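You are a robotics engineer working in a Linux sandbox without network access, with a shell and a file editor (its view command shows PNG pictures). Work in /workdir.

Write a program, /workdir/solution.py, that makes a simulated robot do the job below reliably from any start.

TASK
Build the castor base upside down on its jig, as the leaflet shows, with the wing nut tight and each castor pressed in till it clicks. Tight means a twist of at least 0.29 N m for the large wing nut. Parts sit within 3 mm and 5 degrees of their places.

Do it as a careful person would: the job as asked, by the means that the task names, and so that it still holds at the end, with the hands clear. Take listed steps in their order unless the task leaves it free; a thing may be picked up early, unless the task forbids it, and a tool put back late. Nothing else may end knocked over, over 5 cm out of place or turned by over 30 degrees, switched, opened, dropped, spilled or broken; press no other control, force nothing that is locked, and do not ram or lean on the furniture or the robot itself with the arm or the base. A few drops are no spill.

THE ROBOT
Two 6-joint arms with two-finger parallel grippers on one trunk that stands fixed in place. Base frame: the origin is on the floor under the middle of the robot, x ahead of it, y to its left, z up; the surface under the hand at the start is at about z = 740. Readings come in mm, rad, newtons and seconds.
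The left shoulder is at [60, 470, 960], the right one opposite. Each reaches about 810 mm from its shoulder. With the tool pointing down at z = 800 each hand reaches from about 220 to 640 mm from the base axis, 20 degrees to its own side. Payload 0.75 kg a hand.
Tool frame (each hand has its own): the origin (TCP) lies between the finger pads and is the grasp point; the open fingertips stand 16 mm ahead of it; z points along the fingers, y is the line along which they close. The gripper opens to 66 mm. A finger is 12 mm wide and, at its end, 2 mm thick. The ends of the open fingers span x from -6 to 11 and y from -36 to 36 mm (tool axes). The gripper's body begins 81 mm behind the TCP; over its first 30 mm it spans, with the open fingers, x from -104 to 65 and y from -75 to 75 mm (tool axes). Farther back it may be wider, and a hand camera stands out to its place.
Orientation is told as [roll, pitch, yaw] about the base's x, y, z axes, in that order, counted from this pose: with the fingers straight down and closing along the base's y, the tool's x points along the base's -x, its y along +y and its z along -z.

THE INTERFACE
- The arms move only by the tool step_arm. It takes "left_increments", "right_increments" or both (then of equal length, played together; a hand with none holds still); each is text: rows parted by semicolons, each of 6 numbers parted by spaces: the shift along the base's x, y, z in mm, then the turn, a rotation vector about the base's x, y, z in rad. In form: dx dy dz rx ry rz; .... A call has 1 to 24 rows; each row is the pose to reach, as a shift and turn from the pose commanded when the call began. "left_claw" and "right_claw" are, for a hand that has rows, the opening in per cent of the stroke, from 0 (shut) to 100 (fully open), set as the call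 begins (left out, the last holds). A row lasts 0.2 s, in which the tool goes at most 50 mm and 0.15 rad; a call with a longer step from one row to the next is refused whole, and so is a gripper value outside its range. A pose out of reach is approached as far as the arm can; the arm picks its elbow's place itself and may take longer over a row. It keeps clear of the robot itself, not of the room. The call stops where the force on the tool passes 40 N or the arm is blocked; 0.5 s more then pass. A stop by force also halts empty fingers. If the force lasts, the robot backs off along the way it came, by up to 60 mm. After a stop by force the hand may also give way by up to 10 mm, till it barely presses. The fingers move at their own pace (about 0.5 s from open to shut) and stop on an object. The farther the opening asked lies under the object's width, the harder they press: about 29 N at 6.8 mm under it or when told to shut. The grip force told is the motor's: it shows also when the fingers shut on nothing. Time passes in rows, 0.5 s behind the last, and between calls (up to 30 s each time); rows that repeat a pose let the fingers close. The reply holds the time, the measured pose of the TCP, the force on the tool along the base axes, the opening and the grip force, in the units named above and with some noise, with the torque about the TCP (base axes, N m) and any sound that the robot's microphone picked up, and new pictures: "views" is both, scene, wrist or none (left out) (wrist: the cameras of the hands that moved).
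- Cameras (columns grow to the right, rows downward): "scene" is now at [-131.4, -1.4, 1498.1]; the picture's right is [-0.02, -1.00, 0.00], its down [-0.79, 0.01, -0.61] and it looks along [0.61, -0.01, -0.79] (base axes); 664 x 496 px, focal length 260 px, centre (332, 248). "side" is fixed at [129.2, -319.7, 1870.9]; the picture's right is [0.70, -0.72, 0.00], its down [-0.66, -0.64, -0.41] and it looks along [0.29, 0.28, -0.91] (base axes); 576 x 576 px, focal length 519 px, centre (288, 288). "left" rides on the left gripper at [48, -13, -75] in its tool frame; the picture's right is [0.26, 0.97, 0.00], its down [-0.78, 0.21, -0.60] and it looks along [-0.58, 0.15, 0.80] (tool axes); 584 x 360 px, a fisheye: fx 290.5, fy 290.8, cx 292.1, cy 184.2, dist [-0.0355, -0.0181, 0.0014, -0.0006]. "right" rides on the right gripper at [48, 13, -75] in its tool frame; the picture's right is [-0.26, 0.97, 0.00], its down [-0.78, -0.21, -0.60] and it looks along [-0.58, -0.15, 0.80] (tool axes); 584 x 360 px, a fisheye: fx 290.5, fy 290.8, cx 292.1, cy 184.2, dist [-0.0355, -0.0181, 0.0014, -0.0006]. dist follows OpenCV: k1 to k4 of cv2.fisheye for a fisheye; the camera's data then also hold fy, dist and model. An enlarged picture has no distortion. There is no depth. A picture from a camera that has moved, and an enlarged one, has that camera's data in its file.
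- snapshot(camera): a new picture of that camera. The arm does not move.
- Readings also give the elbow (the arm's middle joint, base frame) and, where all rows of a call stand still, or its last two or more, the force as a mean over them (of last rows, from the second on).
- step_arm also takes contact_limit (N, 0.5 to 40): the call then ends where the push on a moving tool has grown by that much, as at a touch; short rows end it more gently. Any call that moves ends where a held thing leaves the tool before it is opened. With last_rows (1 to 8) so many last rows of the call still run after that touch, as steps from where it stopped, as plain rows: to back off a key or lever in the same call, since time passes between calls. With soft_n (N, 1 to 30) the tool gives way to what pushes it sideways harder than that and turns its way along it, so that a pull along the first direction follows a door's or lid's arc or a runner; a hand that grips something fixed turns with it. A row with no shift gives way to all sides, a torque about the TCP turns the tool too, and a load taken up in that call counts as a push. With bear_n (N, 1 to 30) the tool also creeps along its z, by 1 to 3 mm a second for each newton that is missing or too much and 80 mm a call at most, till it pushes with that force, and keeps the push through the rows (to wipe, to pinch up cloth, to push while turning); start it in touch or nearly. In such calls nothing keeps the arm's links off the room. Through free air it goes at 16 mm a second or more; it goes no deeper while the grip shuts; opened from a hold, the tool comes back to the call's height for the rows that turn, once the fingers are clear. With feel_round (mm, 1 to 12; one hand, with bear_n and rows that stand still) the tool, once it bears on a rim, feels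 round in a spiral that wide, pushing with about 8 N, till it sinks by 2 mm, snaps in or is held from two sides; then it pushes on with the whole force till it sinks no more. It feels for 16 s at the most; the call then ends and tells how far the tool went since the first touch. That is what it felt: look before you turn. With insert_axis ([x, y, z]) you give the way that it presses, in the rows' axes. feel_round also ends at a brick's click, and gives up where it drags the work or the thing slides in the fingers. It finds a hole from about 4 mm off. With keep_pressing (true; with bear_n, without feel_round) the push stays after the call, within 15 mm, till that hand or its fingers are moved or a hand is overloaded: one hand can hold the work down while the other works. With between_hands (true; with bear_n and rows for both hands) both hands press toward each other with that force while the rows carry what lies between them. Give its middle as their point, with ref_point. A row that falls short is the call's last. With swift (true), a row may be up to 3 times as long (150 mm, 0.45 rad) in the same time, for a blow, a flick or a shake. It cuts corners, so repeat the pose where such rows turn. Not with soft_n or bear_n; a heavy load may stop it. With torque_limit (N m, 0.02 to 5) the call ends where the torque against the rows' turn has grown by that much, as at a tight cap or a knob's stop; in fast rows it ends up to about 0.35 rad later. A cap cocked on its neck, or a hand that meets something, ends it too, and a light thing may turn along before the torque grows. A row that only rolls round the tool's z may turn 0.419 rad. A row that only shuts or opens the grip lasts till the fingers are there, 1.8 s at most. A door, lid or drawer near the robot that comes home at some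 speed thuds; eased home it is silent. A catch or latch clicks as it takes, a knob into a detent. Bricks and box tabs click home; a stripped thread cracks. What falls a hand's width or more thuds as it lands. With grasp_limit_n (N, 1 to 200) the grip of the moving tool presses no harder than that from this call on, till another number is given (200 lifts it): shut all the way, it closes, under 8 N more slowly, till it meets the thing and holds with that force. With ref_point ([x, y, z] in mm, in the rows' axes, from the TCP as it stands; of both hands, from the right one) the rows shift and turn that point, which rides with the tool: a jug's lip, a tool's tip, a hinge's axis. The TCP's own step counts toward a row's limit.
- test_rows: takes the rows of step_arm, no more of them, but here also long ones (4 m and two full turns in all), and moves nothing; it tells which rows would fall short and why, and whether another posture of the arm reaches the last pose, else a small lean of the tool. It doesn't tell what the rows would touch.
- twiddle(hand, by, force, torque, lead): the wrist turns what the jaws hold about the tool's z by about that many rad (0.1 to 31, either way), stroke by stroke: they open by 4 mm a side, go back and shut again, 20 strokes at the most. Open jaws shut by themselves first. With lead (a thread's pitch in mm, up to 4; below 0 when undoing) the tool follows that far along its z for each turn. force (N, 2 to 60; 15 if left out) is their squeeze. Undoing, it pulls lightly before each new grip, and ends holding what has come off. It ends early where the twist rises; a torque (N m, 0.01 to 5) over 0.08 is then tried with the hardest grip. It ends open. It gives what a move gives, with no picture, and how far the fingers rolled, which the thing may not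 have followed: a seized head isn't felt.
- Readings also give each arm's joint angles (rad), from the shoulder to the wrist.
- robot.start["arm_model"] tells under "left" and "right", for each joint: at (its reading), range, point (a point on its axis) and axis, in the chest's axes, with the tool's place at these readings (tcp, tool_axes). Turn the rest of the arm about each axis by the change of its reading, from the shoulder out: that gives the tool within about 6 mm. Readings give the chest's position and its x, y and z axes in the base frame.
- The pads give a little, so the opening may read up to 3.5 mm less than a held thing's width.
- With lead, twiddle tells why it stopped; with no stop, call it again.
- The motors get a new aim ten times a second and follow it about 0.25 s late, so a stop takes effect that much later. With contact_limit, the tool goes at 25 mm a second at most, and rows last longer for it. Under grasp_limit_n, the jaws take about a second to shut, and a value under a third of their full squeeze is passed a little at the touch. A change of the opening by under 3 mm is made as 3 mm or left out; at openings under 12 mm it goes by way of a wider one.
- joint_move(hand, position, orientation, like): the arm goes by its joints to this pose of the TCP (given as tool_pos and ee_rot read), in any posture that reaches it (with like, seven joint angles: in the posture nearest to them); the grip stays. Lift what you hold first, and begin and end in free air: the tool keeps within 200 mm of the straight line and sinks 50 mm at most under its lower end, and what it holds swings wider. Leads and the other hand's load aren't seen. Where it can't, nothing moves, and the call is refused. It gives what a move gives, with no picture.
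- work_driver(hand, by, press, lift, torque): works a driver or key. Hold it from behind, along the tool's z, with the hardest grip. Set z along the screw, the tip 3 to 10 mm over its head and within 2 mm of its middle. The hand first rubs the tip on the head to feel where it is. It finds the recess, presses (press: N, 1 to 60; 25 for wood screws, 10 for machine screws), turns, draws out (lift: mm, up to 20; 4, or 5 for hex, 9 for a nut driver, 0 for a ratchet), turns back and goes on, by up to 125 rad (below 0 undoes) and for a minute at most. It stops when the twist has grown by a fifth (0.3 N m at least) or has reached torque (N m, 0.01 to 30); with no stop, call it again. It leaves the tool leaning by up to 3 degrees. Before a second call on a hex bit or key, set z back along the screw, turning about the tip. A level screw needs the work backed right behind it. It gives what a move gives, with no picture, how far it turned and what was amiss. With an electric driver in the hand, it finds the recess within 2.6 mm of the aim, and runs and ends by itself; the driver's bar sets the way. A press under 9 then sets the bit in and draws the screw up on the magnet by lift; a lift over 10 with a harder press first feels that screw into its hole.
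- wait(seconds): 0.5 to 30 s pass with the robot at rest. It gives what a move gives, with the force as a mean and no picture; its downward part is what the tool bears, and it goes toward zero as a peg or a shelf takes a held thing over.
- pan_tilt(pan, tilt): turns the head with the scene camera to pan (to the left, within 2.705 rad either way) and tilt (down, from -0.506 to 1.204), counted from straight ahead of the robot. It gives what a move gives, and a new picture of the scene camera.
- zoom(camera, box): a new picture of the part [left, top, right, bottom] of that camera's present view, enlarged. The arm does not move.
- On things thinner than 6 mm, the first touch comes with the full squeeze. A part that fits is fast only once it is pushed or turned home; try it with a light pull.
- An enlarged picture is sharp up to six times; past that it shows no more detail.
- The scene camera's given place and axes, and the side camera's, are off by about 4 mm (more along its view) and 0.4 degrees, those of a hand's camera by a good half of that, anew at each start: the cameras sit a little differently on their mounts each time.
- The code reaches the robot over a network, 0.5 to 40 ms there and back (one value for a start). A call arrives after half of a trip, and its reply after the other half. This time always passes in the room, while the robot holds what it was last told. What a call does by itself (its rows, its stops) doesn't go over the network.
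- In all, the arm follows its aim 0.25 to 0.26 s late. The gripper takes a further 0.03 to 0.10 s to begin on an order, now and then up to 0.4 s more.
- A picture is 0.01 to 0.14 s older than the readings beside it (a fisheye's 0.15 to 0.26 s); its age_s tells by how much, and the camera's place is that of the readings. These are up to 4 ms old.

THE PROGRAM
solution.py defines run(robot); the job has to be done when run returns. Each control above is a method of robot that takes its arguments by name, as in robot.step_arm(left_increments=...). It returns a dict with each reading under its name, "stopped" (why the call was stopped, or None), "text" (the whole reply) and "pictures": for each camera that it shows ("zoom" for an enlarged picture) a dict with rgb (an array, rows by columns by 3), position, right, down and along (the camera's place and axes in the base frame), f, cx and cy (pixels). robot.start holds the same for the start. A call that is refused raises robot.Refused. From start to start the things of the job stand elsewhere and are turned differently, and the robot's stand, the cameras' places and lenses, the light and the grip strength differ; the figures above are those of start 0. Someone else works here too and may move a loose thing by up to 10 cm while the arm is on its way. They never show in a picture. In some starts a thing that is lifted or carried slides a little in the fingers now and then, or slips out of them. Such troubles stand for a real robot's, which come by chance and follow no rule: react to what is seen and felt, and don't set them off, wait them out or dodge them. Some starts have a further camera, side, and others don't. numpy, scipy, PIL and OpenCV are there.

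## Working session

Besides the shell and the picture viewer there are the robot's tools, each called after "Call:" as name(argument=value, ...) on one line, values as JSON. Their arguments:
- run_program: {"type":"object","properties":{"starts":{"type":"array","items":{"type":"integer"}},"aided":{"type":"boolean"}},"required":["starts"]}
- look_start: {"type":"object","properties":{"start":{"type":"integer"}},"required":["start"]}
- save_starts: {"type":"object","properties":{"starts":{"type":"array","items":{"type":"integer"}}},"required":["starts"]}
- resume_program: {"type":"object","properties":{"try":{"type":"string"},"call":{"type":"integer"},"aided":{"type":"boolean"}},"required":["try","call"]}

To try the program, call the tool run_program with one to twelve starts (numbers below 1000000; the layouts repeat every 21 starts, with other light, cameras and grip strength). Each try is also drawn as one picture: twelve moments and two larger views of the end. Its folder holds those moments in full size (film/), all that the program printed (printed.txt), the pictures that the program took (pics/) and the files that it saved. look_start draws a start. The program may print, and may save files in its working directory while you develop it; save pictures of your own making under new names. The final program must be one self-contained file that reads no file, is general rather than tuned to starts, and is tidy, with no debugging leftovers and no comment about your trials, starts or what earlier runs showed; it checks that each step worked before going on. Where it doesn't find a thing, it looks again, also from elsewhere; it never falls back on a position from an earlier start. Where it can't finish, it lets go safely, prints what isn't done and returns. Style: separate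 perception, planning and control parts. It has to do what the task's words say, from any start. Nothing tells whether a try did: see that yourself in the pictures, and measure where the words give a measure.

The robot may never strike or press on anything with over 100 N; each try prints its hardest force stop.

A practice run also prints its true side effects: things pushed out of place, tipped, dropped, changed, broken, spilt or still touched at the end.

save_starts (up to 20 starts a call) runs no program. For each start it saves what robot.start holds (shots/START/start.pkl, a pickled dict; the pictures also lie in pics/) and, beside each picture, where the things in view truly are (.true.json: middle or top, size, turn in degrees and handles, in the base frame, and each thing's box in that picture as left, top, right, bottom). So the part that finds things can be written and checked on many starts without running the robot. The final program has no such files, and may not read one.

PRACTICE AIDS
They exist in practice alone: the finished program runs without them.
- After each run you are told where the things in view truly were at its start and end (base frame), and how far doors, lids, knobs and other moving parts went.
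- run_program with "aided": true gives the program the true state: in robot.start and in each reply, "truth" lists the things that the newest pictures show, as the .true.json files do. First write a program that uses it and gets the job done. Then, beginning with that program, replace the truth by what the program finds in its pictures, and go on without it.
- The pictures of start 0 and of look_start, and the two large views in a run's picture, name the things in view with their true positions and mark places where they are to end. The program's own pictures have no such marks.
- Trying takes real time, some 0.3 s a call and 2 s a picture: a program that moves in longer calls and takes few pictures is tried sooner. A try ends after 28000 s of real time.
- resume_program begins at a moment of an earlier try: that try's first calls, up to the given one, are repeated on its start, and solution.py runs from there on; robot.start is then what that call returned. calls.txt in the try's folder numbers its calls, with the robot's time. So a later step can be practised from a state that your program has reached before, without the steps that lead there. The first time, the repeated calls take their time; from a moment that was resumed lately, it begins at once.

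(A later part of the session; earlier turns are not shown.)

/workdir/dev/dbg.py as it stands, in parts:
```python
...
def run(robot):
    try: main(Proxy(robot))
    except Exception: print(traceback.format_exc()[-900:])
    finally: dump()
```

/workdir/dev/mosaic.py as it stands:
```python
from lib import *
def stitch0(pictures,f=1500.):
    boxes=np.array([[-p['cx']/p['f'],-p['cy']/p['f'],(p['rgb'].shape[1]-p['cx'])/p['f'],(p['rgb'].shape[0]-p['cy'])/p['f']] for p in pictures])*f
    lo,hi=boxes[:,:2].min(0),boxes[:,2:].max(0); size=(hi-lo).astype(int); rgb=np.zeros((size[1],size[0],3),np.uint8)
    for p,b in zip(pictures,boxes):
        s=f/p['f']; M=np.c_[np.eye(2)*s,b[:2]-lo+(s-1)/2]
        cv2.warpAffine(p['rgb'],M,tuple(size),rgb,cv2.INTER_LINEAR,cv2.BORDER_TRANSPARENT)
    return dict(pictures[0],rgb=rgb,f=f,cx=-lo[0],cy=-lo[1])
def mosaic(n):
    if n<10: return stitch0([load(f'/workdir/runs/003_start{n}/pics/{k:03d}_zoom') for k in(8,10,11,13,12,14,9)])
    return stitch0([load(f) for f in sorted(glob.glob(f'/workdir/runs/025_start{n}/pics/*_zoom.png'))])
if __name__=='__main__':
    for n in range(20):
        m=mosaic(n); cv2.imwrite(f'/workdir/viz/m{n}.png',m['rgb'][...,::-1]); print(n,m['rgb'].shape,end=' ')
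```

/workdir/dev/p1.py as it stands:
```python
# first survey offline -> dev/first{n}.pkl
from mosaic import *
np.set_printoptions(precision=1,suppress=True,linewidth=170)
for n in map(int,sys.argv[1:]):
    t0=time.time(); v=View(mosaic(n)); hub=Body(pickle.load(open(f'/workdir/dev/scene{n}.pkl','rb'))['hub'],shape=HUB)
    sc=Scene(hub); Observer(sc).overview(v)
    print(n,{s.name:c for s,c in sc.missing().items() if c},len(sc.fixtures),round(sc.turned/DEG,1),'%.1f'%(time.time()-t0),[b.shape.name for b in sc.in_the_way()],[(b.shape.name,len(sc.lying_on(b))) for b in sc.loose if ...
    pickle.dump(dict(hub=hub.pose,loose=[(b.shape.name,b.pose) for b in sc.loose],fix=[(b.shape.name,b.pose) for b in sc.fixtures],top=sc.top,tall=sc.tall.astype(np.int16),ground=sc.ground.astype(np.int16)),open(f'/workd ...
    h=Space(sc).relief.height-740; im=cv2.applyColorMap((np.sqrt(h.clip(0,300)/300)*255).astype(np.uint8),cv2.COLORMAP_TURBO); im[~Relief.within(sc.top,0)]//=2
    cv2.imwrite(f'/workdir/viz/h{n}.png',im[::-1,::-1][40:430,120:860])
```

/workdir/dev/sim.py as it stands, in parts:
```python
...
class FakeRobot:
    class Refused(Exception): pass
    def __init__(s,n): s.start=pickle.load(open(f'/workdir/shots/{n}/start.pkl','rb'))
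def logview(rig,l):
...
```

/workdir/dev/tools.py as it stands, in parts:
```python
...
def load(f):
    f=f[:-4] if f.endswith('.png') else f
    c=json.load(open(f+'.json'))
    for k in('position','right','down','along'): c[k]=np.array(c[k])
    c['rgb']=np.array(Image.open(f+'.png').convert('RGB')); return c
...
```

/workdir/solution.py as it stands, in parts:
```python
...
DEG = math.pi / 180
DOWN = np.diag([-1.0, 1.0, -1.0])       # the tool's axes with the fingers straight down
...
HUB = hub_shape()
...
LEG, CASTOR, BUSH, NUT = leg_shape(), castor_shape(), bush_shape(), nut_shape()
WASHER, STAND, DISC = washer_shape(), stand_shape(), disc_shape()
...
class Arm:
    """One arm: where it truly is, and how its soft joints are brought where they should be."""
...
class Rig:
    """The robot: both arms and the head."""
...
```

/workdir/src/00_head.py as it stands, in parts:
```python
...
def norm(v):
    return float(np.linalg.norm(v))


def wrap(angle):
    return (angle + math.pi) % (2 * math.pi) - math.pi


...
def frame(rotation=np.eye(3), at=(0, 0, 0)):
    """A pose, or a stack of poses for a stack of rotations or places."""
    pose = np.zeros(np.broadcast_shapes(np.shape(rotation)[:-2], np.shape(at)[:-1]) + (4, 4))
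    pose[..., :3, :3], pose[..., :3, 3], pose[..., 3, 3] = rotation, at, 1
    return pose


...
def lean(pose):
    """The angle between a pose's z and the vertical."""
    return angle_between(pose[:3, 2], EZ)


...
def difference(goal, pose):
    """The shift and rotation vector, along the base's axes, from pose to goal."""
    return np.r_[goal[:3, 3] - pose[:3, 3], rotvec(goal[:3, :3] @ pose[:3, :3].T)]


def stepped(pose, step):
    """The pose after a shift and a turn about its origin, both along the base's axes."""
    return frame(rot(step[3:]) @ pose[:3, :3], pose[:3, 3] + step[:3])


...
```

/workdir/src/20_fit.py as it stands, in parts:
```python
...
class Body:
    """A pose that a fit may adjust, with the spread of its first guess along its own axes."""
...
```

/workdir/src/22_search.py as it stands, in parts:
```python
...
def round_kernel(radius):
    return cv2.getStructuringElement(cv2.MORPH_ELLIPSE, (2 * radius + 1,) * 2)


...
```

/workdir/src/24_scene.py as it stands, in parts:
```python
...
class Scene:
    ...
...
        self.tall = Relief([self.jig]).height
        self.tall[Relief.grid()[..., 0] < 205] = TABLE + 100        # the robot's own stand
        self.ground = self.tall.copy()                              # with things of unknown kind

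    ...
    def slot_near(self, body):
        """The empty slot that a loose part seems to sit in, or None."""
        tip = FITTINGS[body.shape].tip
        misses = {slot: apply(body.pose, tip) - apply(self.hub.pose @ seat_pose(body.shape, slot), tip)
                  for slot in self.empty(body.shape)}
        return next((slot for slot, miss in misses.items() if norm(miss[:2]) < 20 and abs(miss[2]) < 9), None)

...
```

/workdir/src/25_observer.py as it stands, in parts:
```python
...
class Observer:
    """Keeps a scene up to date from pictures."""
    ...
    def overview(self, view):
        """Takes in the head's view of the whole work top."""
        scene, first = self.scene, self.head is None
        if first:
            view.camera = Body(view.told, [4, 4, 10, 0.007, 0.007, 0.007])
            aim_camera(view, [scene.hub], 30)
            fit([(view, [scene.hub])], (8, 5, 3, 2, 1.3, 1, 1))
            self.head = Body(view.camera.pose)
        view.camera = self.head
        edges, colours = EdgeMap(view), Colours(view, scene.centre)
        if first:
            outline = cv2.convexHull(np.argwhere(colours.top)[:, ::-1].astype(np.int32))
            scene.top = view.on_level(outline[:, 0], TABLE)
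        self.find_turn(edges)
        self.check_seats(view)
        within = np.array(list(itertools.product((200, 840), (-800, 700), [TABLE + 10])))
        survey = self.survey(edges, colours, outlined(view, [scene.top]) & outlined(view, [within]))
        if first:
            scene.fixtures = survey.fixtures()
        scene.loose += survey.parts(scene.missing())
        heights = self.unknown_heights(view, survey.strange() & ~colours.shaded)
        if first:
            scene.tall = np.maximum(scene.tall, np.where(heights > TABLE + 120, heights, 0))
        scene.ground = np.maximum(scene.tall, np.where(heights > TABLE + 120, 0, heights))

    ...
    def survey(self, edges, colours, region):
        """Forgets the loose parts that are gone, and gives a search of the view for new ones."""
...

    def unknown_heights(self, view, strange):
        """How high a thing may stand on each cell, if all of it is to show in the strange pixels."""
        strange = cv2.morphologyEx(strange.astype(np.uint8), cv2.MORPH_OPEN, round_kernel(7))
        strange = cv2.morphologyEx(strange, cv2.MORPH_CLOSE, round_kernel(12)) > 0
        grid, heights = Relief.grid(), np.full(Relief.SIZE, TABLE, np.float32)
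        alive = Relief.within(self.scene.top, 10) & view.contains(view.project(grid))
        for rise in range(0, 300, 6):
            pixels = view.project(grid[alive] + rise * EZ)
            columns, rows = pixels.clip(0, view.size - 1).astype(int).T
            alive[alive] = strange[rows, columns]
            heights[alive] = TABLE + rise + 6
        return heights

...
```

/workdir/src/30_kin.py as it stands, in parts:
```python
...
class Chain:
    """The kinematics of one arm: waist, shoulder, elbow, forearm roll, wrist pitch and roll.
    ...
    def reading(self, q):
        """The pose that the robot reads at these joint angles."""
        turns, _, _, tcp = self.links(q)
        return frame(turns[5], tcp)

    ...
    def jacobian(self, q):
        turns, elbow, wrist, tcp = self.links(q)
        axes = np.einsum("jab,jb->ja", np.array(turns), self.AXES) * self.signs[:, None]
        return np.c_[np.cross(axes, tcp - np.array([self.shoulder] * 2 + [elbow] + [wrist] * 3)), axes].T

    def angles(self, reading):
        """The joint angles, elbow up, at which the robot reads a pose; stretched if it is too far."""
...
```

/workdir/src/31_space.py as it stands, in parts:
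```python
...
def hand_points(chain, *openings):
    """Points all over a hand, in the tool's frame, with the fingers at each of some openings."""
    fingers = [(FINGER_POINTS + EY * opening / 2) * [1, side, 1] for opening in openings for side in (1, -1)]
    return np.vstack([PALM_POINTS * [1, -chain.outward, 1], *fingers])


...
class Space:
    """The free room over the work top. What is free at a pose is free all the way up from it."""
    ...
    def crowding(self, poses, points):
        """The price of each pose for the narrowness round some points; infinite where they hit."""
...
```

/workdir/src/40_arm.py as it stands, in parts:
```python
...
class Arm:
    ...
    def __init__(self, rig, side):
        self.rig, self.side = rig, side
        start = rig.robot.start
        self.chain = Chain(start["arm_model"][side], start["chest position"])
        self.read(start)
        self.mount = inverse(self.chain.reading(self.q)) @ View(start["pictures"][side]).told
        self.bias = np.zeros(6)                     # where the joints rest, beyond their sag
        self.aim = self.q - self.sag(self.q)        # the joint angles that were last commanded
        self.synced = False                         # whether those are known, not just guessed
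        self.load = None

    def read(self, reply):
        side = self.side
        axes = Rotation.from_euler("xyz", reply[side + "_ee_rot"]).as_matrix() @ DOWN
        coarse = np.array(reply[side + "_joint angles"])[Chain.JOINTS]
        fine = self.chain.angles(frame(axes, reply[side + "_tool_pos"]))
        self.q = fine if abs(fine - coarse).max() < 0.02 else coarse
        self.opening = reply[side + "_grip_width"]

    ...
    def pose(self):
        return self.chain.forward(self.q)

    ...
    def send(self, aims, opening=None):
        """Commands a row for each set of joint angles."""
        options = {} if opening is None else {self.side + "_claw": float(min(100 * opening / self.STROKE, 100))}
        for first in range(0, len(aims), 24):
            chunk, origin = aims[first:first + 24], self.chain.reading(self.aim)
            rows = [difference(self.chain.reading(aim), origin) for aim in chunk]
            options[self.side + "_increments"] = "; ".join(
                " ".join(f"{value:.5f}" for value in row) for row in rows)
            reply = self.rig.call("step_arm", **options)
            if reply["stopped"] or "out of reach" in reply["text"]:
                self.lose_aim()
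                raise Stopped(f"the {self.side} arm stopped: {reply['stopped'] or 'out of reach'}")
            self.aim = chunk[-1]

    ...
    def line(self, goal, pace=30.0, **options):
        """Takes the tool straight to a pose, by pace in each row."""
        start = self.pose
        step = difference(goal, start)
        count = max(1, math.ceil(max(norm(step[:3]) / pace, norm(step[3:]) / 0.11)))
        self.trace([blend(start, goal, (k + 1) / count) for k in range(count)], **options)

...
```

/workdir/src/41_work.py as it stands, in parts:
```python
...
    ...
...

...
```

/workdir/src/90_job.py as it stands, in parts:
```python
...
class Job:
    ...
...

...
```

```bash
        self.fitted[body.shape, slot] = seat @ turn(EZ, spin)

    def next_shape(self):''')
open(p,'w').write(s)
E
cat > src/41_work.py <<'E'


def field(point, half):
    """The corners of a cube round a point, for a picture to take in."""
    return point + half * np.array(list(itertools.product((-1, 1), repeat=3)))


class Worker:
    """The skills: moving about, looking, taking, putting down, seating and turning the hub."""

    def __init__(self, rig, scene):
        self.rig, self.scene = rig, scene
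        self.observer, self.planner = Observer(scene), Planner(scene, rig.arms)

    def travel(self, arm, pose, opening=None, rest=0):
        """Takes a hand through free air to a pose."""
        points = arm.points() if opening is None else arm.points(opening)
        q = arm.chain.solve(pose)
        route = Space(self.scene).route(arm.chain, arm.q, q, points) if arm.chain.allows(q, -0.03) else None
        if route is None:
            raise Trouble(f"the {arm.side} arm has no free way to where it is needed")
        arm.follow(route, opening, rest)

    def park(self, but=None):
        for arm in self.rig.arms:
            pose = park_pose(arm.chain)
            if arm is not but and norm(difference(pose, arm.pose)[:3]) > 50:
                self.travel(arm, pose)

    def look_from(self, arm, tool, opening=None):
        """Brings a hand to where its camera has a good view of what it would grip at a tool pose."""
        pose = look_pose(tool)
        clearance = Space(self.scene).clearance(pose, arm.points(opening or arm.opening))
        self.travel(arm, raised(pose, float(np.clip(6 - clearance, 0, 60))), opening, rest=2)

    def picture_of(self, arm, body):
        return arm.picture(apply(body.pose, body.shape.corners(22)))

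    def calibrate(self):
        """Looks at the hub from some sides with each hand, to learn how the arms truly stand."""
        hub, calibration = self.scene.hub, Calibration(self.rig.arms, self.scene.hub)
        for arm in self.rig.arms:
            found = 0
            for view in ((0, 55, 240), (40, 45, 230), (0, 58, 240, 69), (-40, 45, 230), (0, 58, 240, -69),
                         (20, 38, 270), (-20, 38, 270), (0, 45, 300)):
                pose = view_pose(arm, self.scene.centre + 50 * EZ, *view)
                if found < 5 and arm.chain.allows(arm.chain.solve(pose), 0.05):
                    self.travel(arm, pose, arm.STROKE, rest=2)
                    picture = arm.picture()
                    if mount := find_mount(picture, arm.mount, arm.fingers()):
                        calibration.add(arm, mount, False)
                    if find_camera(picture, hub, 0.05 if found else 0.2):
                        calibration.add(arm, picture.camera, True)
                        calibration.solve()
                        found += 1
            self.park()
            if found < 3:
                raise Trouble(f"the {arm.side} hand's camera does not find the hub")

    def survey(self):
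        self.park()
        self.observer.overview(self.rig.head_view())

    def inspect(self, point):
        """Looks for loose parts round a point, with the camera of the nearer hand."""
        arm = min(self.rig.arms, key=lambda arm: norm(point - arm.chain.shoulder))
        space = Space(self.scene)
        for view in itertools.product((0, 35, -35), (70, 58, 82, 46), (260, 320)):
            pose = view_pose(arm, point, *view)
            if arm.chain.allows(arm.chain.solve(pose), 0.05) and space.clearance(pose, arm.points()) > space.GAP:
                self.park(but=arm)
                self.travel(arm, pose, arm.STROKE, rest=2)
                self.observer.close_view(arm.picture())
                return

    def sight(self, move):
        """Looks closely at a move's part; gives the number of the grip to take it with, and the picture."""
        arm, body, grips = move.arm, move.body, GRIPS[move.body.shape]
        grip = self.planner.grip_for(move, 0.15)
        self.park(but=arm)
        for _ in range(3):
            self.look_from(arm, body.pose @ grips.poses[grip], grips.openings[grip])
            view = self.picture_of(arm, body)
            if not self.observer.refine(view, body):
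                self.scene.loose.remove(body)
                raise Mislaid(body)
            grip = self.planner.grip_for(move, 1.0)
            if grip is None:
                raise Replan
            if abs(arm.chain.solve(look_pose(body.pose @ grips.poses[grip])) - arm.q).max() < 0.6:
                break
        return grip, view

    def reach(self, arm, tool, opening):
        """Brings the open fingers down round what they are to grip."""
        over = Space(self.scene).above(tool, hand_points(arm.chain, opening))
        self.travel(arm, over, opening)
        arm.settle(over, 1.5, 5.0, 1.5 * DEG, tries=2)
        arm.line(tool, pace=10)
        if difference(tool, arm.pose)[2] < -7:
            raise Trouble("the fingers met something on their way down")
        arm.settle(tool, 0.9, 1.1, 1.5 * DEG, tries=3)

    def grasp(self, arm, body, grip):
        grips = GRIPS[body.shape]
        tool = body.pose @ grips.poses[grip]
        self.planner.tried.append(tool)
        self.reach(arm, tool, grips.openings[grip])
        arm.grip(0)
        if not -4.5 < arm.opening - grips.widths[grip] < 3:
            raise Trouble(f"the fingers did not close on the {body.shape.name} as planned")
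        held = inverse(arm.pose) @ body.pose
        held = shift(0, -(held @ grips.poses[grip])[1, 3], 0) @ held
        self.scene.loose.remove(body)
        arm.load = Load(body.shape, held, grips.widths[grip], grips.openings[grip], grips.presses[grip])

    def lift(self, arm):
        arm.trace([raised(arm.pose, height) for height in (4, 9, 18, 32)])
        self.check_grip(arm)

    def check_grip(self, arm):
        if arm.opening < arm.load.width - 8:
            raise Trouble(f"the {arm.load.shape.name} has slipped out of the fingers")

    def look_at_load(self, arm, around=np.zeros((0, 3))):
        """Fits the held part anew; gives the picture, which takes in some more points, and the part's body."""
        self.check_grip(arm)
        load = arm.load
        cloud = apply(load.held, load.shape.cloud)
        view = arm.picture(np.r_[around, apply(arm.pose, cloud[np.linalg.norm(cloud, axis=1) < 65]),
                                 field(apply(arm.pose, PAD), 22)])
        body = self.observer.find_load(view, arm.pose, load)
        return view, body or Body(arm.pose @ load.held, shape=load.shape)

    def release(self, arm, expected):
        """Lets go and looks where the part has come to rest; gives the picture and the part's body."""
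        load, tool = arm.load, arm.pose
        arm.relax()
        arm.grip(load.opening)
        arm.load, body = None, Body(expected, shape=load.shape)
        self.scene.loose.append(body)
        self.look_from(arm, tool)
        view = self.picture_of(arm, body)
        if not self.observer.find_released(view, body):
            self.scene.loose.remove(body)
            raise Mislaid(body)
        return view, body

    def put_down(self, arm, staging=None):
        """Puts the held part on a free place of the work top."""
        load = arm.load
        staging = staging or self.planner.staging(Body(arm.pose @ load.held, shape=load.shape))
        for _ in range(3):
            place, held = staging.best(Space(self.scene), arm, load), load.held
            if place is None:
                raise Trouble(f"there is no free place for the {load.shape.name}")
            self.travel(arm, raised(place, 25) @ inverse(held), rest=2)
            self.look_at_load(arm)
            if norm(difference(load.held, held)[3:]) < 8 * DEG:
                break
        tool = place @ inverse(load.held)
        arm.line(raised(tool, 6), pace=10)
        arm.settle(raised(tool, 5), 3.0, 1.5, 1.0 * DEG, tries=2)
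        arm.line(raised(tool, -2.5), pace=3, free=False)
        self.release(arm, place)

    def seat(self, arm):
        """Puts the held part into an empty seat, or down again if it is not held so that it can go in."""
        load, fitting = arm.load, FITTINGS[arm.load.shape]
        for _ in range(3):
            choice, held = self.planner.seat_for(arm, load), load.held
            if choice is None:
                return self.put_down(arm)
            insertion = Insertion(self, arm, *choice)
            self.travel(arm, insertion.tool(fitting.entry + 14), rest=2)
            insertion.look()
            if norm(difference(load.held, held)[3:]) < 8 * DEG:
                break
        insertion.enter()
        return self.finish(insertion)

    def finish(self, insertion):
        """Takes a part the rest of the way into its seat, lets go and checks that it sits."""
        arm, shape = insertion.arm, insertion.shape
        if arm.load.presses:
            clicked = insertion.press()
        else:
            clicked = False
            arm.line(insertion.tool(insertion.fitting.end), pace=6, free=False)
        view, body = self.release(arm, insertion.seat)
        slot = self.observer.seated_slot(view, body)
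        if slot is None:
            raise Replan
        if clicked or shape is not CASTOR:
            self.scene.adopt(body, slot)

    def carry_out(self, move):
        """Takes a loose part to its seat or to a staging place. One that sits already is left there."""
        arm, body = move.arm, move.body
        grip, view = self.sight(move)
        slot = self.observer.seated_slot(view, body) if body.shape is self.scene.next_shape() else None
        if slot is not None and body.shape is not CASTOR:
            return self.scene.adopt(body, slot)
        self.grasp(arm, body, grip)
        if slot is not None and arm.load.presses:
            insertion = Insertion(self, arm, slot, self.scene.seat_like(body, slot))
            insertion.look()
            return self.finish(insertion)
        self.lift(arm)
        return self.put_down(arm, move.staging) if move.staging else self.seat(arm)

    def turn_hub(self, angle):
        """Turns the hub by as much of an angle as one push on a leg can."""
        push = self.planner.push(angle)
        if push is None:
            raise Trouble("no leg is within reach to turn the hub by")
        arm, scene = push.arm, self.scene
        self.park(but=arm)
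        self.travel(arm, Space(scene).above(push.start, hand_points(arm.chain, 0)), 0)
        arm.line(push.start, pace=12)
        arm.settle(push.start, 2.0, 2.0, 2 * DEG, tries=1)
        arm.line(push.path[0], pace=6)
        arm.trace(push.path[1:], rest=1, free=False)
        scene.turn_hub(push.angle)
        arm.line(arm.pose @ inverse(push.path[0]) @ blend(push.path[0], push.start, 0.6), pace=6)
        self.look_from(arm, arm.pose, 50)
        self.look_at_leg(arm, push.slot)

    def look_at_leg(self, arm, slot):
        leg = Body(self.scene.hub.pose @ seat_pose(LEG, slot), shape=LEG)
        pose = self.observer.find_leg(self.picture_of(arm, leg), leg.pose, slot)
        if pose is None:
            raise Trouble("a fitted leg is not where it should be")
        return pose

    def tighten(self):
        """Holds a leg with one hand and runs the nut down with the other till it is tight."""
        fork = self.planner.fork()
        brace = fork and self.planner.brace(fork)
        if not brace:
            raise Trouble("the nut and a leg are not both within reach")
        helper, slot, grip = brace
        self.park(but=helper)
        self.look_from(helper, self.scene.hub.pose @ seat_pose(LEG, slot) @ grip, 60)
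        self.reach(helper, self.look_at_leg(helper, slot) @ grip, 60)
        helper.grip(0)
        if abs(helper.opening - 33) > 5:
            raise Trouble("the fingers did not close on a leg's end")
        self.travel(fork.arm, fork.pose(STUD_TOP + 32), Arm.STROKE, rest=2)
        Spanner(self, fork).run()
        self.park(but=helper)
        helper.grip(60)

    def recover(self):
        """Frees the hands after a step that went wrong, and puts down what they still carry."""
        for arm in sorted(self.rig.arms, key=lambda arm: norm(arm.pose[:2, 3] - self.scene.centre[:2])):
            if arm.load and arm.opening < arm.load.width - 8:
                arm.load = None
            if not arm.load and 5 < arm.opening < 55:
                arm.relax()
                arm.grip(arm.opening + 10)
            if way_up := Space(self.scene).climb(arm.chain, arm.q, arm.points())[1:]:
                arm.follow(way_up, free=False)
            if not arm.synced:
                arm.sync()
        for arm in self.rig.arms:
            if arm.load:
                self.put_down(arm)


class Insertion:
    """Bringing a held part into a seat, by what the hand's camera sees of both."""

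    OFFSETS = np.array([(0, 0, 0), (0, 0, 0), (1, 0, 0), (-0.5, 0.9, 0), (-0.5, -0.9, 0)])     # of the tries

    def __init__(self, worker, arm, slot, seat):
        self.worker, self.arm, self.slot, self.shape = worker, arm, slot, arm.load.shape
        self.fitting = FITTINGS[self.shape]
        self.support = worker.scene.hub.pose @ support_pose(self.shape, slot)
        self.local, self.offset = inverse(self.support) @ seat, np.zeros(3)

    @property
    def seat(self):
        return self.support @ self.local

    @property
    def tip(self):
        """The part's leading end, in the tool's frame."""
        return apply(self.arm.load.held, self.fitting.tip)

    @property
    def miss(self):
        """Where the leading end is, from where it is when the part sits."""
        return apply(self.arm.pose, self.tip) - apply(self.seat, self.fitting.tip) - self.offset

    def tool(self, height):
        return shift(self.offset + height * EZ) @ self.seat @ inverse(self.arm.load.held)

    def look(self):
        mouth = apply(self.seat, self.fitting.tip) + self.fitting.entry * EZ
        around = field(mouth, 32) if self.fitting.support is LEG else field(self.worker.scene.centre + 55 * EZ, 45)
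        view, body = self.worker.look_at_load(self.arm, np.r_[around, field(mouth, 20)])
        support = self.worker.observer.find_support(view, self.shape, self.slot, self.support, [body])
        if support is not None:
            self.support = support

    def align(self):
        """Brings the leading end just over the mouth."""
        height, play = self.fitting.entry + 3.5, self.fitting.play
        self.arm.line(self.tool(height + 1), pace=8)
        for _ in range(4):
            self.arm.settle(self.tool(height), 0.75 * play, 1.8, 0.7 * DEG, tries=4, point=self.tip)
            self.arm.send([self.arm.aim])
            self.look()
            if norm(self.miss[:2]) < play and norm(difference(self.tool(height), self.arm.pose)[3:]) < 1.3 * DEG:
                return

    def enter(self):
        """Gets the leading end into the mouth, trying again where it lands on the rim."""
        entry = self.fitting.entry
        depth = max(self.fitting.end, entry - 10)
        for offset in self.OFFSETS:
            self.offset = offset * self.fitting.play
            self.align()
            self.arm.line(self.tool(depth), pace=4, rest=1, free=False)
            self.look()
            self.offset = np.zeros(3)
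            if self.miss[2] < max(entry - 4, min(entry + 0.5, 3)) and norm(self.miss[:2]) < 3:
                return
            self.arm.line(raised(self.arm.pose, entry + 6 - self.miss[2]), pace=6)
        raise Trouble(f"the {self.shape.name} does not go into its seat")

    def press(self):
        """Presses the part down, harder and harder; tells whether it clicked."""
        arm, snaps = self.arm, self.worker.rig.snaps
        arm.line(self.tool(2), pace=4, free=False)
        for force in (10, 16, 21, 25, 29, 32):
            arm.press(self.tool(0.5), self.tip, force)
            if self.worker.rig.snaps > snaps:
                return True
        return False


class Spanner:
    """Running the wing nut down by half turns, with the fingers astride it."""

    TIGHT_LAG = 5.5 * DEG       # of the roll joint: some 0.7 N m, well over what is asked
    ASTRIDE, END = 26.0, 2.95

    def __init__(self, worker, fork):
        self.worker, self.scene, self.fork, self.arm = worker, worker.scene, fork, fork.arm
        self.level = math.inf

    def run(self):
        height = self.measure()
        for _ in range(24):
            self.lower(max(HUB_TOP + DISC_TOP + WASHER_TOP + height + 4, 87))
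            firm = self.stroke(slowly=height < 0.9)
            height = self.measure()
            if firm and height < 0.5:
                self.scene.tight = True
                return
        raise Trouble("the wing nut does not come down")

    def measure(self):
        """The nut's height over the washer."""
        height = self.worker.observer.find_nut(self.arm.picture(field(self.scene.centre + 78 * EZ, 45)))
        if height is None:
            raise Trouble("the wing nut is not to be seen on the stud")
        return height

    def lower(self, level):
        if abs(level - self.level) > 2 or (level == 87 != self.level):
            self.level = level
            self.arm.line(self.fork.pose(level), pace=8)
            self.arm.settle(self.fork.pose(level), 1.0, 1.5, 1.0 * DEG, point=(0, 0, 12))

    def stroke(self, slowly):
        """Turns the nut by up to half a turn; tells whether it came up tight."""
        arm, firm, posture = self.arm, False, self.arm.q
        arm.roll(self.fork.roll_for(self.scene.hub.pose @ self.scene.fitted[NUT, 0]))
        opening = self.ASTRIDE
        while not firm and arm.rolled[0] < self.END - 0.01:
            lag = np.subtract(*arm.rolled)
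            step = (0.25 if lag < 2 * DEG else 0.12) if slowly else math.inf
            try:
                arm.roll(min(arm.rolled[0] + step, self.END), opening)
            except Stopped:
                arm.sync(np.r_[posture[:5], arm.q[5]])
            firm, opening = np.subtract(*arm.rolled) > self.TIGHT_LAG, None
        arm.roll(arm.rolled[1] - 0.2)
        arm.roll(0, arm.STROKE)
        return firm
E
cat > src/90_job.py <<'E'


# ======================================================================================
# The job
# ======================================================================================

class Job:
    """Works through the leaflet, one checked step at a time."""

    STEPS, TROUBLES = 120, 20       # after so many the job is given up

    def __init__(self, rig):
        self.rig = rig
        for arm in rig.arms:
            arm.sync()
            arm.follow([arm.chain.solve(park_pose(arm.chain))], arm.STROKE)
        hub = find_hub(rig.head_view()) or find_hub(rig.head_view())
        if hub is None:
            raise Trouble("the hub on its jig is not to be seen")
        self.worker = Worker(rig, Scene(hub))
        self.worker.calibrate()
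        self.scene, self.planner = self.worker.scene, self.worker.planner
        self.scene.start()
        self.surveyed = None        # the stage in which the head last looked over the work top
        self.steps = self.troubles = 0
        self.upset = False

    def run(self):
        while self.steps < self.STEPS and self.troubles < self.TROUBLES:
            self.steps += 1
            try:
                if not self.step():
                    return
            except Replan:
                continue
            except Mislaid as mislaid:
                self.planner.hints.append(mislaid.body.centre)
                self.surveyed = None
            except Trouble as trouble:
                print(f"Trying again: {trouble}.")
                self.troubles, self.upset, self.surveyed = self.troubles + 1, True, None

    def step(self):
        """Does the next thing that is to be done; tells whether there was any."""
        scene, worker = self.scene, self.worker
        shape = scene.next_shape()
        stage = {BUSH: "bushes", CASTOR: "castors", None: "end"}.get(shape, "base")
        if self.upset:
            worker.recover()
            self.upset = False
        elif (NUT, 0) in scene.fitted and not scene.tight and self.surveyed:
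            worker.tighten()
        elif self.surveyed != stage:
            worker.survey()
            self.surveyed = stage
        elif shape is not None:
            return self.fit_one(shape)
        elif abs(scene.turned) > 2.5 * DEG:
            self.turn_hub(-scene.turned)
        else:
            worker.park()
            return False
        return True

    def fit_one(self, shape):
        """Takes a step toward fitting one part of a kind; tells whether any such part was found."""
        scene, planner = self.scene, self.planner
        bodies = self.find(shape)
        if not bodies:
            return False
        sitting = [body for body in bodies if scene.slot_near(body) is not None]
        blocking = [body for body in scene.in_the_way() if body not in sitting]
        angle = 0.0 if sitting else planner.hub_turn(bodies)
        if angle:
            self.turn_hub(angle)
        elif blocking and shape is LEG and not sitting:
            self.clear(blocking[0])
        else:
            self.carry_out(planner.fitting_move(sitting or bodies), shape)
        return True

    def find(self, shape):
        """The loose parts of a kind. If none is known, the hands' cameras search the work top."""
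        for point in self.planner.search_points():
            if any(body.shape is shape for body in self.scene.loose):
                break
            self.worker.inspect(point)
        return [body for body in self.scene.loose if body.shape is shape]

    def turn_hub(self, angle):
        blocking = [body for body in self.scene.in_the_way() if self.scene.slot_near(body) is None]
        if blocking:
            self.clear(blocking[0])
        else:
            self.worker.turn_hub(angle)

    def clear(self, body):
        self.carry_out(self.planner.clearing_move(body) or self.planner.freeing_move([body]), body.shape)

    def carry_out(self, move, shape):
        if move is None:
            raise Trouble(f"no way was found to take the {shape.name}")
        self.worker.carry_out(move)

    def undone(self):
        """What is still to do, in words."""
        counts = {shape.name: len(self.scene.empty(shape)) for shape in FITTINGS}
        return ([f"{count} x {name} not fitted" for name, count in counts.items() if count]
                + ["wing nut not tight"] * (not self.scene.tight))

    def stand_down(self):
        """Leaves the hands empty and clear of the work."""
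        for _ in range(3):
            with contextlib.suppress(Trouble):
                self.worker.recover()
                self.worker.park()
                return


def run(robot):
    try:
        job = Job(Rig(robot))
    except Trouble as trouble:
        print(f"Nothing is built: {trouble}.")
        return
    job.run()
    job.stand_down()
    print("Not done: " + "; ".join(job.undone()) + "." if job.undone() else "The castor base is built.")
E
python3 - <<'E'
p='/workdir/src/00_head.py'; s=open(p).read(); s=s.replace("import dataclasses","import contextlib\nimport dataclasses"); open(p,'w').write(s)
p='/workdir/src/40_arm.py'; s=open(p).read()
s=s.replace('''    """A move that the robot ended early."""
''','''    """A move that the robot ended early."""


class Mislaid(Trouble):
    """A part that is not where it was thought to be."""

    def __init__(self, body):
        super().__init__(f"the {body.shape.name} is not where it was")
        self.body = body


class Replan(Trouble):
    """A step that has to be planned anew from what a closer look has shown."""
''')
open(p,'w').write(s)

p='/workdir/src/24_scene.py'; s=open(p).read()
a=s.index("    def __init__(self, hub):"); b=s.index("    @property\n    def centre")
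s=s[:a]+'''    def __init__(self, hub):
        self.hub = hub
        self.fitted = {}        # by (shape, slot): the part's pose in the hub's frame
        self.tight = False
        self.loose, self.fixtures = [], []
        self.top = None         # the corners of the work top, as far as it was seen
        self.home = self.tall = self.ground = None
        self.start()

    def start(self):
        """Takes the hub's pose as the one that it stands at by itself."""
        self.home = heading(self.hub.pose[:, 0])
        self.tall = Relief([self.jig]).height
        self.tall[Relief.grid()[..., 0] < 205] = TABLE + 100        # the robot's own stand
        self.ground = self.tall.copy()                              # with things of unknown kind

'''+s[b:]
a=s.index("    def adopt(self"); b=s.index("    def next_shape")
s=s[:a]+'''    def seat_like(self, body, slot):
        """A slot's seat, turned about its z as a part is."""
        seat = self.hub.pose @ seat_pose(body.shape, slot)
        return seat @ turn(EZ, heading((inverse(seat) @ body.pose)[:, 0]) * (FITTINGS[body.shape].spins > 1))

    def adopt(self, body, slot):
        """Counts a loose part as fitted."""
        self.loose.remove(body)
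        self.fitted[body.shape, slot] = inverse(self.hub.pose) @ self.seat_like(body, slot)

'''+s[b:]
open(p,'w').write(s)

p='/workdir/src/25_observer.py'; s=open(p).read()
a=s.index("    def find_released("); b=s.index("    def find_nut")
s=s[:a]+'''    def find_released(self, view, body):
        """Fits a part that was let go just over its pose; tells whether it has come to rest there."""
        poses = [raised(body.pose, height) for height in (0, 4, 10, 18)]
        seen = locate(view, body.shape, poses, level_spread(body.pose, 1.5, 4, 0.04, 0.08), self.covers(body), 5)
        if seen:
            body.pose = seen.pose
        return bool(seen) or self.refine(view, body)

'''+s[b:]
open(p,'w').write(s)

p='/workdir/src/33_plan.py'; s=open(p).read()
s=s.replace('''        costs = self.values + space.rate(''','''        costs = np.minimum(self.values, self.costs + 30) + space.rate(''')
s=s.replace('''        self.sectors = {}
''','''        self.sectors = {}
        self.tried = []         # the tool's pose at each grip so far: one that failed is not used again soon
        self.hints = []         # where parts were last seen that have gone from there
''')
s=s.replace('''        return {arm: grips.costs + grips.rate(space, arm.chain, body.pose[None])[0] for arm in arms}
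''','''        costs, tools = grips.costs.copy(), body.pose @ grips.poses
        for tool in self.tried:
            relative = inverse(tool) @ tools
            costs += 1.5 * ((np.linalg.norm(relative[:, :3, 3], axis=1) < 12) & (np.trace(relative, 0, 1, 2) > 3.85))
        return {arm: costs + grips.rate(space, arm.chain, body.pose[None])[0] for arm in arms}
''')
s=s.replace('''    def staging_moves(self, body, finish):
        staging, taking = Staging(self.scene, self.arms, body, finish), self.taking_costs(body, self.arms)
''','''    def staging(self, body, finish=None):
        return Staging(self.scene, self.arms, body, finish or dict.fromkeys(self.arms, GRIPS[body.shape].seating))

    def staging_moves(self, body, finish=None):
        staging, taking = self.staging(body, finish), self.taking_costs(body, self.arms)
''')
s=s.replace('''        grips = GRIPS[body.shape]
        moves = [] if self.scene.lying_on(body) else self.staging_moves(body, dict.fromkeys(self.arms, grips.seating))
''','''        moves = [] if self.scene.lying_on(body) else self.staging_moves(body)
''')
s=s.replace('''    def sector(self''','''    def search_points(self):
        """The places to look at closely for a part that is missing, the likeliest first."""
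        yield from self.hints[::-1][:2]
        places = [self.scene.centre + (x, y, 0) for y in range(-520, 521, 173) for x in (-170, 20, 190)]
        inside = Relief.within(self.scene.top, 0) & (self.scene.tall < TABLE + 100)
        last = self.hints[-1] if self.hints else self.scene.centre
        yield from sorted((place for place in places if inside[Relief.cells(place)]), key=lambda place: norm(place - last))

    def sector(self''')
s=s.replace('''        """The other arm and its tool pose for holding a leg's end, well clear of the fork; or None."""''','''        """The other arm, a slot and a grip on its leg's end, well clear of the fork; or None."""''')
s=s.replace('''            for cost, tool in zip(costs, leg @ grips.poses):
                if cost < NEVER and (gap := tree.query(apply(tool, points))[0].min()) > 20:
                    options.append((cost + max(70 - gap, 0) / 15, slot, tool))
''','''            for cost, grip in zip(costs, grips.poses):
                if cost < NEVER and (gap := tree.query(apply(leg @ grip, points))[0].min()) > 20:
                    options.append((cost + max(70 - gap, 0) / 15, slot, grip))
''')
s=s.replace('''space.crowding(push.path[:1], PALM_POINTS)[0] < 3''','''space.crowding(push.path[:1], points[points[:, 2] < -12])[0] < 3''')
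open(p,'w').write(s)
p='/workdir/dev/p1.py'; s=open(p).read()
s=s.replace("    v.camera=Body(v.told,[4,4,10,.007,.007,.007]); aim_camera(v,[hub],30); fit([(v,[hub])],(8,5,3,2,1.3,1,1)); v.camera.spread=None\n","")
open(p,'w').write(s)
E
cd dev; export OMP_NUM_THREADS=1; (python3 p1.py 0 1 2 3 4 5 6 7 8 9 > /tmp/a.txt 2>&1 &  python3 p1.py 10 11 12 13 14 15 16 17 18 19 > /tmp/b.txt 2>&1; wait); cat /tmp/a.txt /tmp/b.txt | cut -c1-20 | paste - - - - -; cd ..; python3 dev/t.py 4 420 $(for n in $(seq 0 19); do echo viz/h$n.png; done)
```

```text
0 {} 3 0.0 5.9 ['leg	1 {} 3 0.0 5.2 ['bus	2 {} 3 0.0 5.2 ['bus	3 {} 3 0.0 5.1 ['cas	4 {} 3 0.0 5.0 ['bus
5 {} 3 0.0 4.9 [] []	6 {} 3 0.0 5.1 ['bus	7 {} 3 0.0 5.6 ['bus	8 {} 3 0.0 5.4 ['bus	9 {} 3 1.0 5.3 ['bus
10 {} 3 0.0 5.1 ['bu	11 {} 3 0.0 6.2 ['bu	12 {} 3 0.0 6.0 ['bu	13 {} 3 0.0 4.4 ['ca	14 {} 3 0.0 6.2 ['bu
15 {} 3 0.0 4.3 ['bu	16 {} 3 0.0 5.8 ['bu	17 {} 3 0.0 4.7 ['bu	18 {} 3 0.0 4.5 [] [	19 {} 3 0.0 6.2 ['bu
```

View /workdir/viz/a.png

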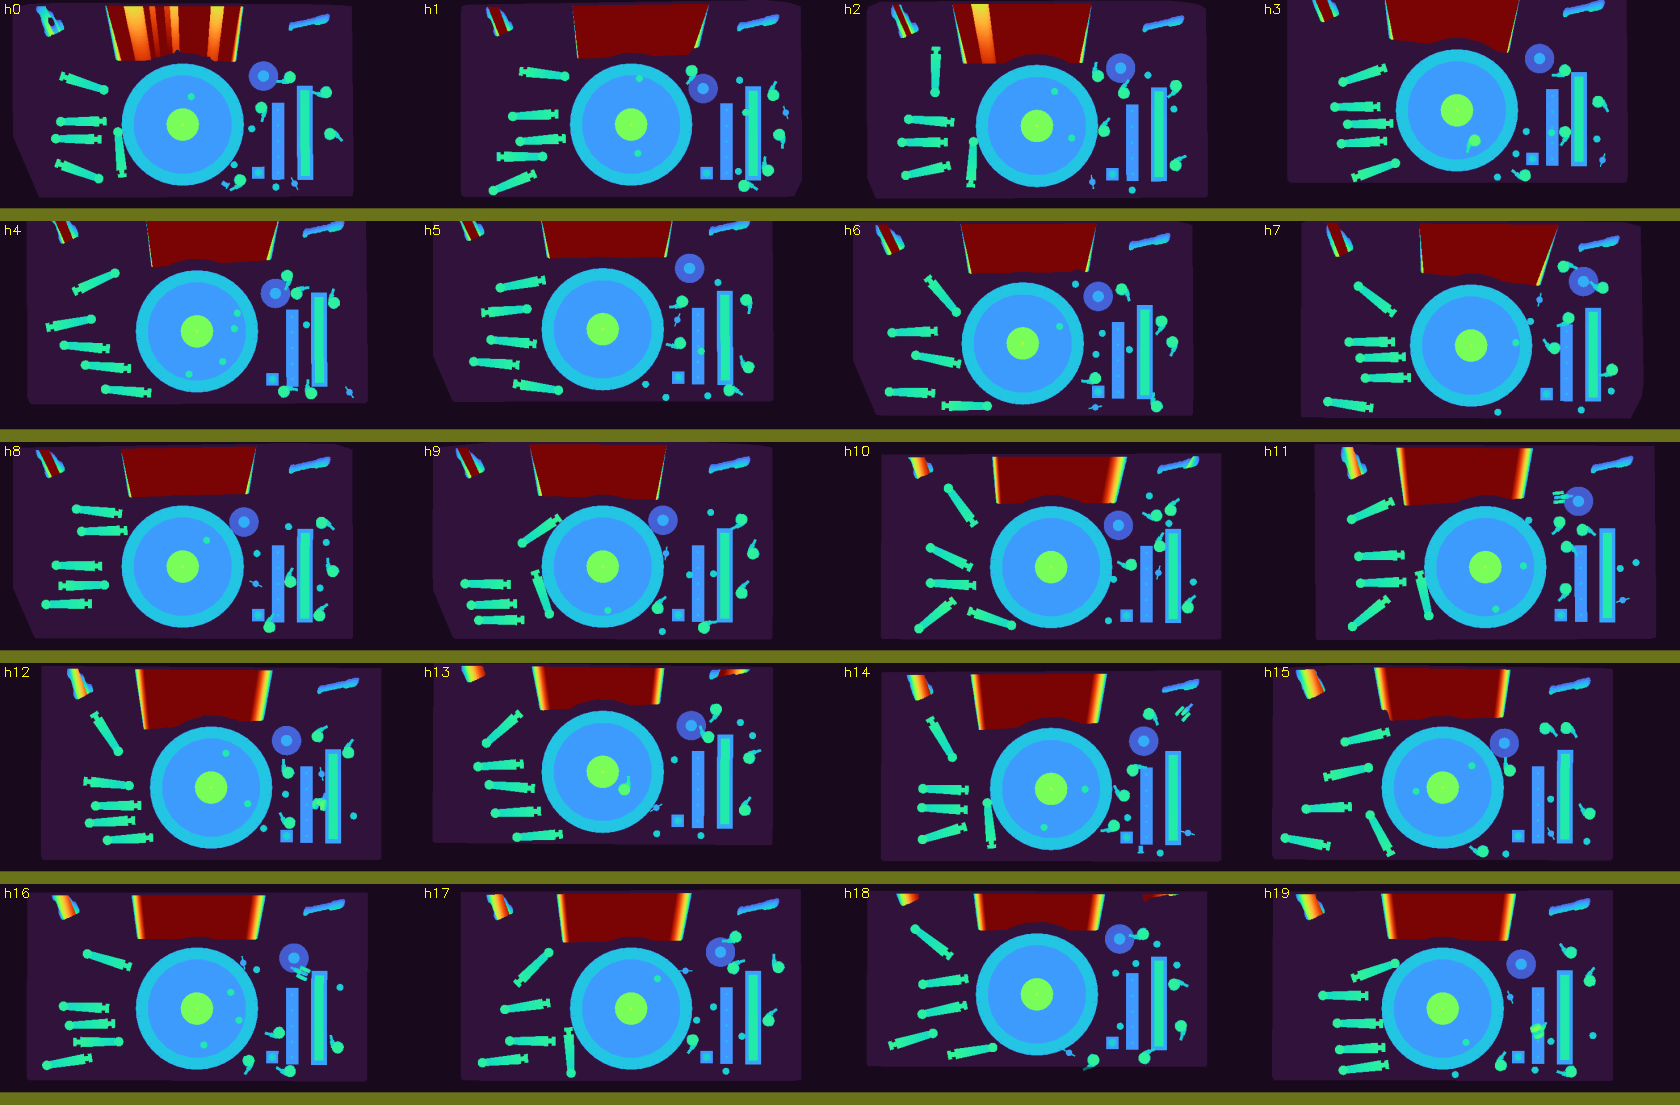

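```bash
cd /workdir; python3 - <<'E'
p='/workdir/src/25_observer.py'; s=open(p).read()
s=s.replace("self.unknown_heights(view, survey.strange() & ~colours.shaded)","self.unknown_heights(view, survey.strange(), colours.shaded)")
s=s.replace('''    def unknown_heights(self, view, strange):
        """How high a thing may stand on each cell, if all of it is to show in the strange pixels."""
        strange = cv2.morphologyEx(strange.astype(np.uint8), cv2.MORPH_OPEN, round_kernel(7))
        strange = cv2.morphologyEx(strange, cv2.MORPH_CLOSE, round_kernel(12)) > 0
''','''    def unknown_heights(self, view, strange, shaded):
        """How high a thing may stand on each cell, if all of it is to show in the strange pixels."""
        cores = cv2.morphologyEx((strange & ~shaded).astype(np.uint8), cv2.MORPH_OPEN, round_kernel(6))
        strange = cv2.dilate(cores, np.ones((71, 71), np.uint8)) & strange
        strange = cv2.morphologyEx(strange, cv2.MORPH_OPEN, round_kernel(7))
        strange = cv2.morphologyEx(strange, cv2.MORPH_CLOSE, round_kernel(12)) > 0
''')
open(p,'w').write(s)
E
cat > dev/mock.py <<'E'
# ideal-execution simulation of Job on the saved first surveys
import lib
from lib import *
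import traceback
np.set_printoptions(precision=1,suppress=True,linewidth=170)
SH={s.name:s for s in(LEG,DISC,WASHER,NUT,BUSH,CASTOR,RACK,PEG_BOARD,STAND)}
class Fake:
    class Refused(Exception): pass
    def __init__(s,n):
        s.start=pickle.load(open(f'/workdir/shots/{n}/start.pkl','rb')); s.t=0; s.calls=0; s.pics=0
        s.ch={a:Chain(s.start['arm_model'][a],s.start['chest position']) for a in('left','right')}
        s.cmd={a:frame(Rotation.from_euler('xyz',s.start[a+'_ee_rot']).as_matrix()@DOWN,s.start[a+'_tool_pos']) for a in s.ch}
        s.open={a:66. for a in s.ch}; s.width=0; s.heard=None; s.lag=0
    def reply(s):
        r=dict(stopped=None,text='')
        for a,T in s.cmd.items():
            q=s.ch[a].angles(T); q=q-s.ch[a].jacobian(q)[2]*Arm.GIVE; q[5]-=s.lag*s.ch[a].signs[5]; T=s.ch[a].reading(q)
            r[a+'_ee_rot']=Rotation.from_matrix(T[:3,:3]@DOWN).as_euler('xyz'); r[a+'_tool_pos']=T[:3,3]; r[a+'_joint angles']=np.insert(q,2,0); r[a+'_grip_width']=s.open[a]
        if s.heard: r['heard']=s.heard; s.heard=None
        s.calls+=1; return r
    def joint_move(s,hand,position,orientation,like):
        s.cmd[hand]=frame(Rotation.from_euler('xyz',orientation).as_matrix()@DOWN,position); s.t+=1; return s.reply()
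    def step_arm(s,**k):
        for a in s.ch:
            if a+'_increments' in k:
                rows=np.array([r.split() for r in k[a+'_increments'].split(';')],float); assert len(rows)<=24
                P=[s.cmd[a]]+[stepped(s.cmd[a],r) for r in rows]
                for x,y in zip(P,P[1:]):
                    d=difference(y,x); roll=norm(d[:3])<.01 and norm(np.cross(d[3:],x[:3,2]))<1e-3
                    if norm(d[:3])>50 or norm(d[3:])>(.419 if roll else .15): raise s.Refused(str(d))
                s.cmd[a]=P[-1]; s.t+=.2*len(rows)+.5
                if a+'_claw' in k: s.open[a]=k[a+'_claw']*.66 or s.width
        return s.reply()
def simulate(n,verbose):
    F=pickle.load(open(f'/workdir/dev/first{n}.pkl','rb')); robot=Fake(n); log=[]
    def say(*a):
        log.append(a)
        if verbose: print('  %4.0f'%robot.t,*a)
    Arm.PLAY=np.ones(6)*1e-6
    def picture(arm,points=None): robot.pics+=1; robot.t+=.3
    Arm.picture=picture; Rig.head_view=lambda r:None; lib.find_hub=lambda v:Body(F['hub'],shape=HUB); Worker.calibrate=lambda w:None
    def overview(o,v):
        sc=o.scene; robot.t+=5
        if sc.top is None: sc.top=F['top']; sc.tall=F['tall'].astype(np.float32); sc.ground=F['ground'].astype(np.float32); sc.loose=[Body(p,shape=SH[k]) for k,p in F['loose']]; sc.fixtures=[Body(p,shape=SH[k]) for k,p in F['fix']]
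    Observer.overview=overview; Observer.refine=lambda o,v,b:True; Observer.find_released=lambda o,v,b:True; Observer.find_load=lambda o,v,t,l:None
    Observer.find_hub=lambda o,v,p,c=():p; Observer.find_leg=lambda o,v,p,s,c=():p
    H=[7.]
    def find_nut(o,v): H[0]-=.75; return H[0]
    Observer.find_nut=find_nut
    def wrap_(cls,name,f):
        old=ORIG.setdefault((cls,name),getattr(cls,name)); setattr(cls,name,lambda *a,**k:f(old,*a,**k))
    def stroke(old,s,slowly): robot.lag=.12 if H[0]<0 else 0; r=old(s,slowly); robot.lag=0; return r
    wrap_(Spanner,'stroke',stroke)
    def grasp(old,w,arm,body,k):
        robot.width=GRIPS[body.shape].widths[k]; old(w,arm,body,k); say('grasp',arm.side,body.shape.name,body.centre,'tilt %.0f'%(180-lean(arm.pose)/DEG),arm.q,'crowd',Space(w.scene).crowding(arm.pose[None],hand_points(arm.chain,GRIPS[body.shape].openings[k])))
    wrap_(Worker,'grasp',grasp)
    def release(old,w,arm,e): say('release' if w.scene.slot_near(Body(e,shape=arm.load.shape)) is not None else 'stage',e[:3,3],'tilt %.0f'%(180-lean(arm.pose)/DEG),arm.q); return old(w,arm,e)
    wrap_(Worker,'release',release)
    def turn_hub(old,w,a): robot.width=0; t=w.scene.turned; old(w,a); say('turn','%.0f of %.0f -> %.0f'%(wrap(w.scene.turned-t)/DEG,a/DEG,w.scene.turned/DEG))
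    wrap_(Worker,'turn_hub',turn_hub)
    def tighten(old,w): robot.width=33; old(w); say('tight')
    wrap_(Worker,'tighten',tighten)
    def press(old,s): robot.heard=None; s.arm.line(s.tool(2)); return True
    wrap_(Insertion,'press',press)
    t0=time.time(); job=Job(Rig(robot)); Job.TROUBLES=3; job.run()
    c=lambda k:sum(a[0]==k for a in log)
    print(n,job.undone() or 'ok','t %.0f cpu %.0f calls %d pics %d stage %d turns %d'%(robot.t,time.time()-t0,robot.calls,robot.pics,c('stage'),c('turn')),flush=True)
ORIG={}
if __name__=='__main__':
    for n in sys.argv[1:]:
        if n!='-v':
            try: simulate(int(n),'-v' in sys.argv)
            except Exception: print(n,traceback.format_exc()[-700:])
E
cd dev; export OMP_NUM_THREADS=1; (python3 p1.py 0 1 2 3 4 5 6 7 8 9 > /tmp/a.txt 2>&1 &  python3 p1.py 10 11 12 13 14 15 16 17 18 19 > /tmp/b.txt 2>&1; wait); cat /tmp/a.txt /tmp/b.txt | cut -c1-8 | paste -s; timeout 500 python3 mock.py -v 0
```

```text
0 {} 3 0	1 {} 3 0	2 {} 3 0	3 {} 3 0	4 {} 3 0	5 {} 3 0	6 {} 3 0	7 {} 3 0	8 {} 3 0	9 {} 3 1	10 {} 3 	11 {} 3 	12 {} 3 	13 {} 3 	14 {} 3 	15 {} 3 	16 {} 3 	17 {} 3 	18 {} 3 	19 {} 3 
    22 grasp left leg [402.2 236.3 761.9] tilt 0 [ 0.7  0.4  2.  -0.   0.7 -2.3] crowd [0.]
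    33 stage [524. 524. 740.] tilt 0 [-0.1  0.8  1.3  0.   1.  -0.1]
    47 grasp right bush [598.3 -14.5 764.1] tilt 49 [ 0.6  1.1  0.9  0.9  0.5 -1.1] crowd [0.8]
    54 stage [ 408.  -242.   739.7] tilt 48 [ 0.3  0.9  1.3  0.5  1.6 -2.6]
    70 grasp left leg [524. 524. 760.] tilt 7 [-0.1  0.7  1.5  0.   0.8 -0.1] crowd [0.]
    82 release [400.6  86.6 762. ] tilt 7 [ 0.8  0.8  1.2 -0.   1.   0.2]
    93 grasp left leg [334.7 379.1 761.1] tilt 21 [ 0.4  0.3  2.3 -0.7  0.6  2.2] crowd [0.]
   108 release [537.3 131.7 762. ] tilt 21 [ 0.6  1.   0.8  0.4  1.2 -1.4]
   122 turn -80 of -108 -> -80
   128 grasp left leg [449.3 390.3 761.3] tilt 7 [ 0.3  0.5  1.9  0.2  0.7 -1.4] crowd [0.2]
   138 release [410.9  99.1 762. ] tilt 7 [ 0.8  0.8  1.2 -0.   1.   0.1]
   151 turn -74 of -102 -> -153
   156 grasp left leg [510.9 373.  761.5] tilt 7 [ 0.3  0.7  1.6  0.1  0.9 -1.4] crowd [0.]
   166 release [413.4 101.6 762. ] tilt 7 [ 0.8  0.8  1.2 -0.   1.   0. ]
   177 turn -30 of -30 -> 177
   182 grasp left leg [644.8 361.7 759.9] tilt 15 [ 0.2  1.   0.9  0.3  1.1 -1.2] crowd [0.]
   189 stage [528. 382. 740.] tilt 15 [ 0.3  0.7  1.5 -0.   0.7  0.1]
   201 grasp left leg [528. 382. 760.] tilt 7 [ 0.2  0.6  1.6 -0.1  1.   2.6] crowd [0.]
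   213 release [377.7  21.4 762. ] tilt 7 [ 0.9  1.   0.9 -0.1  1.2  0.9]
0 s else self.freeing_move(bodies)
                                                                ~~~~~~~~~~~~~~~~~^^^^^^^^
  File "/workdir/src/33_plan.py", line 150, in freeing_move
    gains = {other: min(costs.min() for costs in self.taking_costs(body, self.arms, [other]).values())
                                                 ~~~~~~~~~~~~~~~~~^^^^^^^^^^^^^^^^^^^^^^^^^^
  File "/workdir/src/33_plan.py", line 106, in taking_costs
    costs += 1.5 * ((np.linalg.norm(relative[:, :3, 3], axis=1) < 12) & (np.trace(relative, 0, 1, 2) > 3.85))
numpy._core._exceptions._UFuncOutputCastingError: Cannot cast ufunc 'add' output from dtype('float64') to dtype('int64') with casting rule 'same_kind'
```

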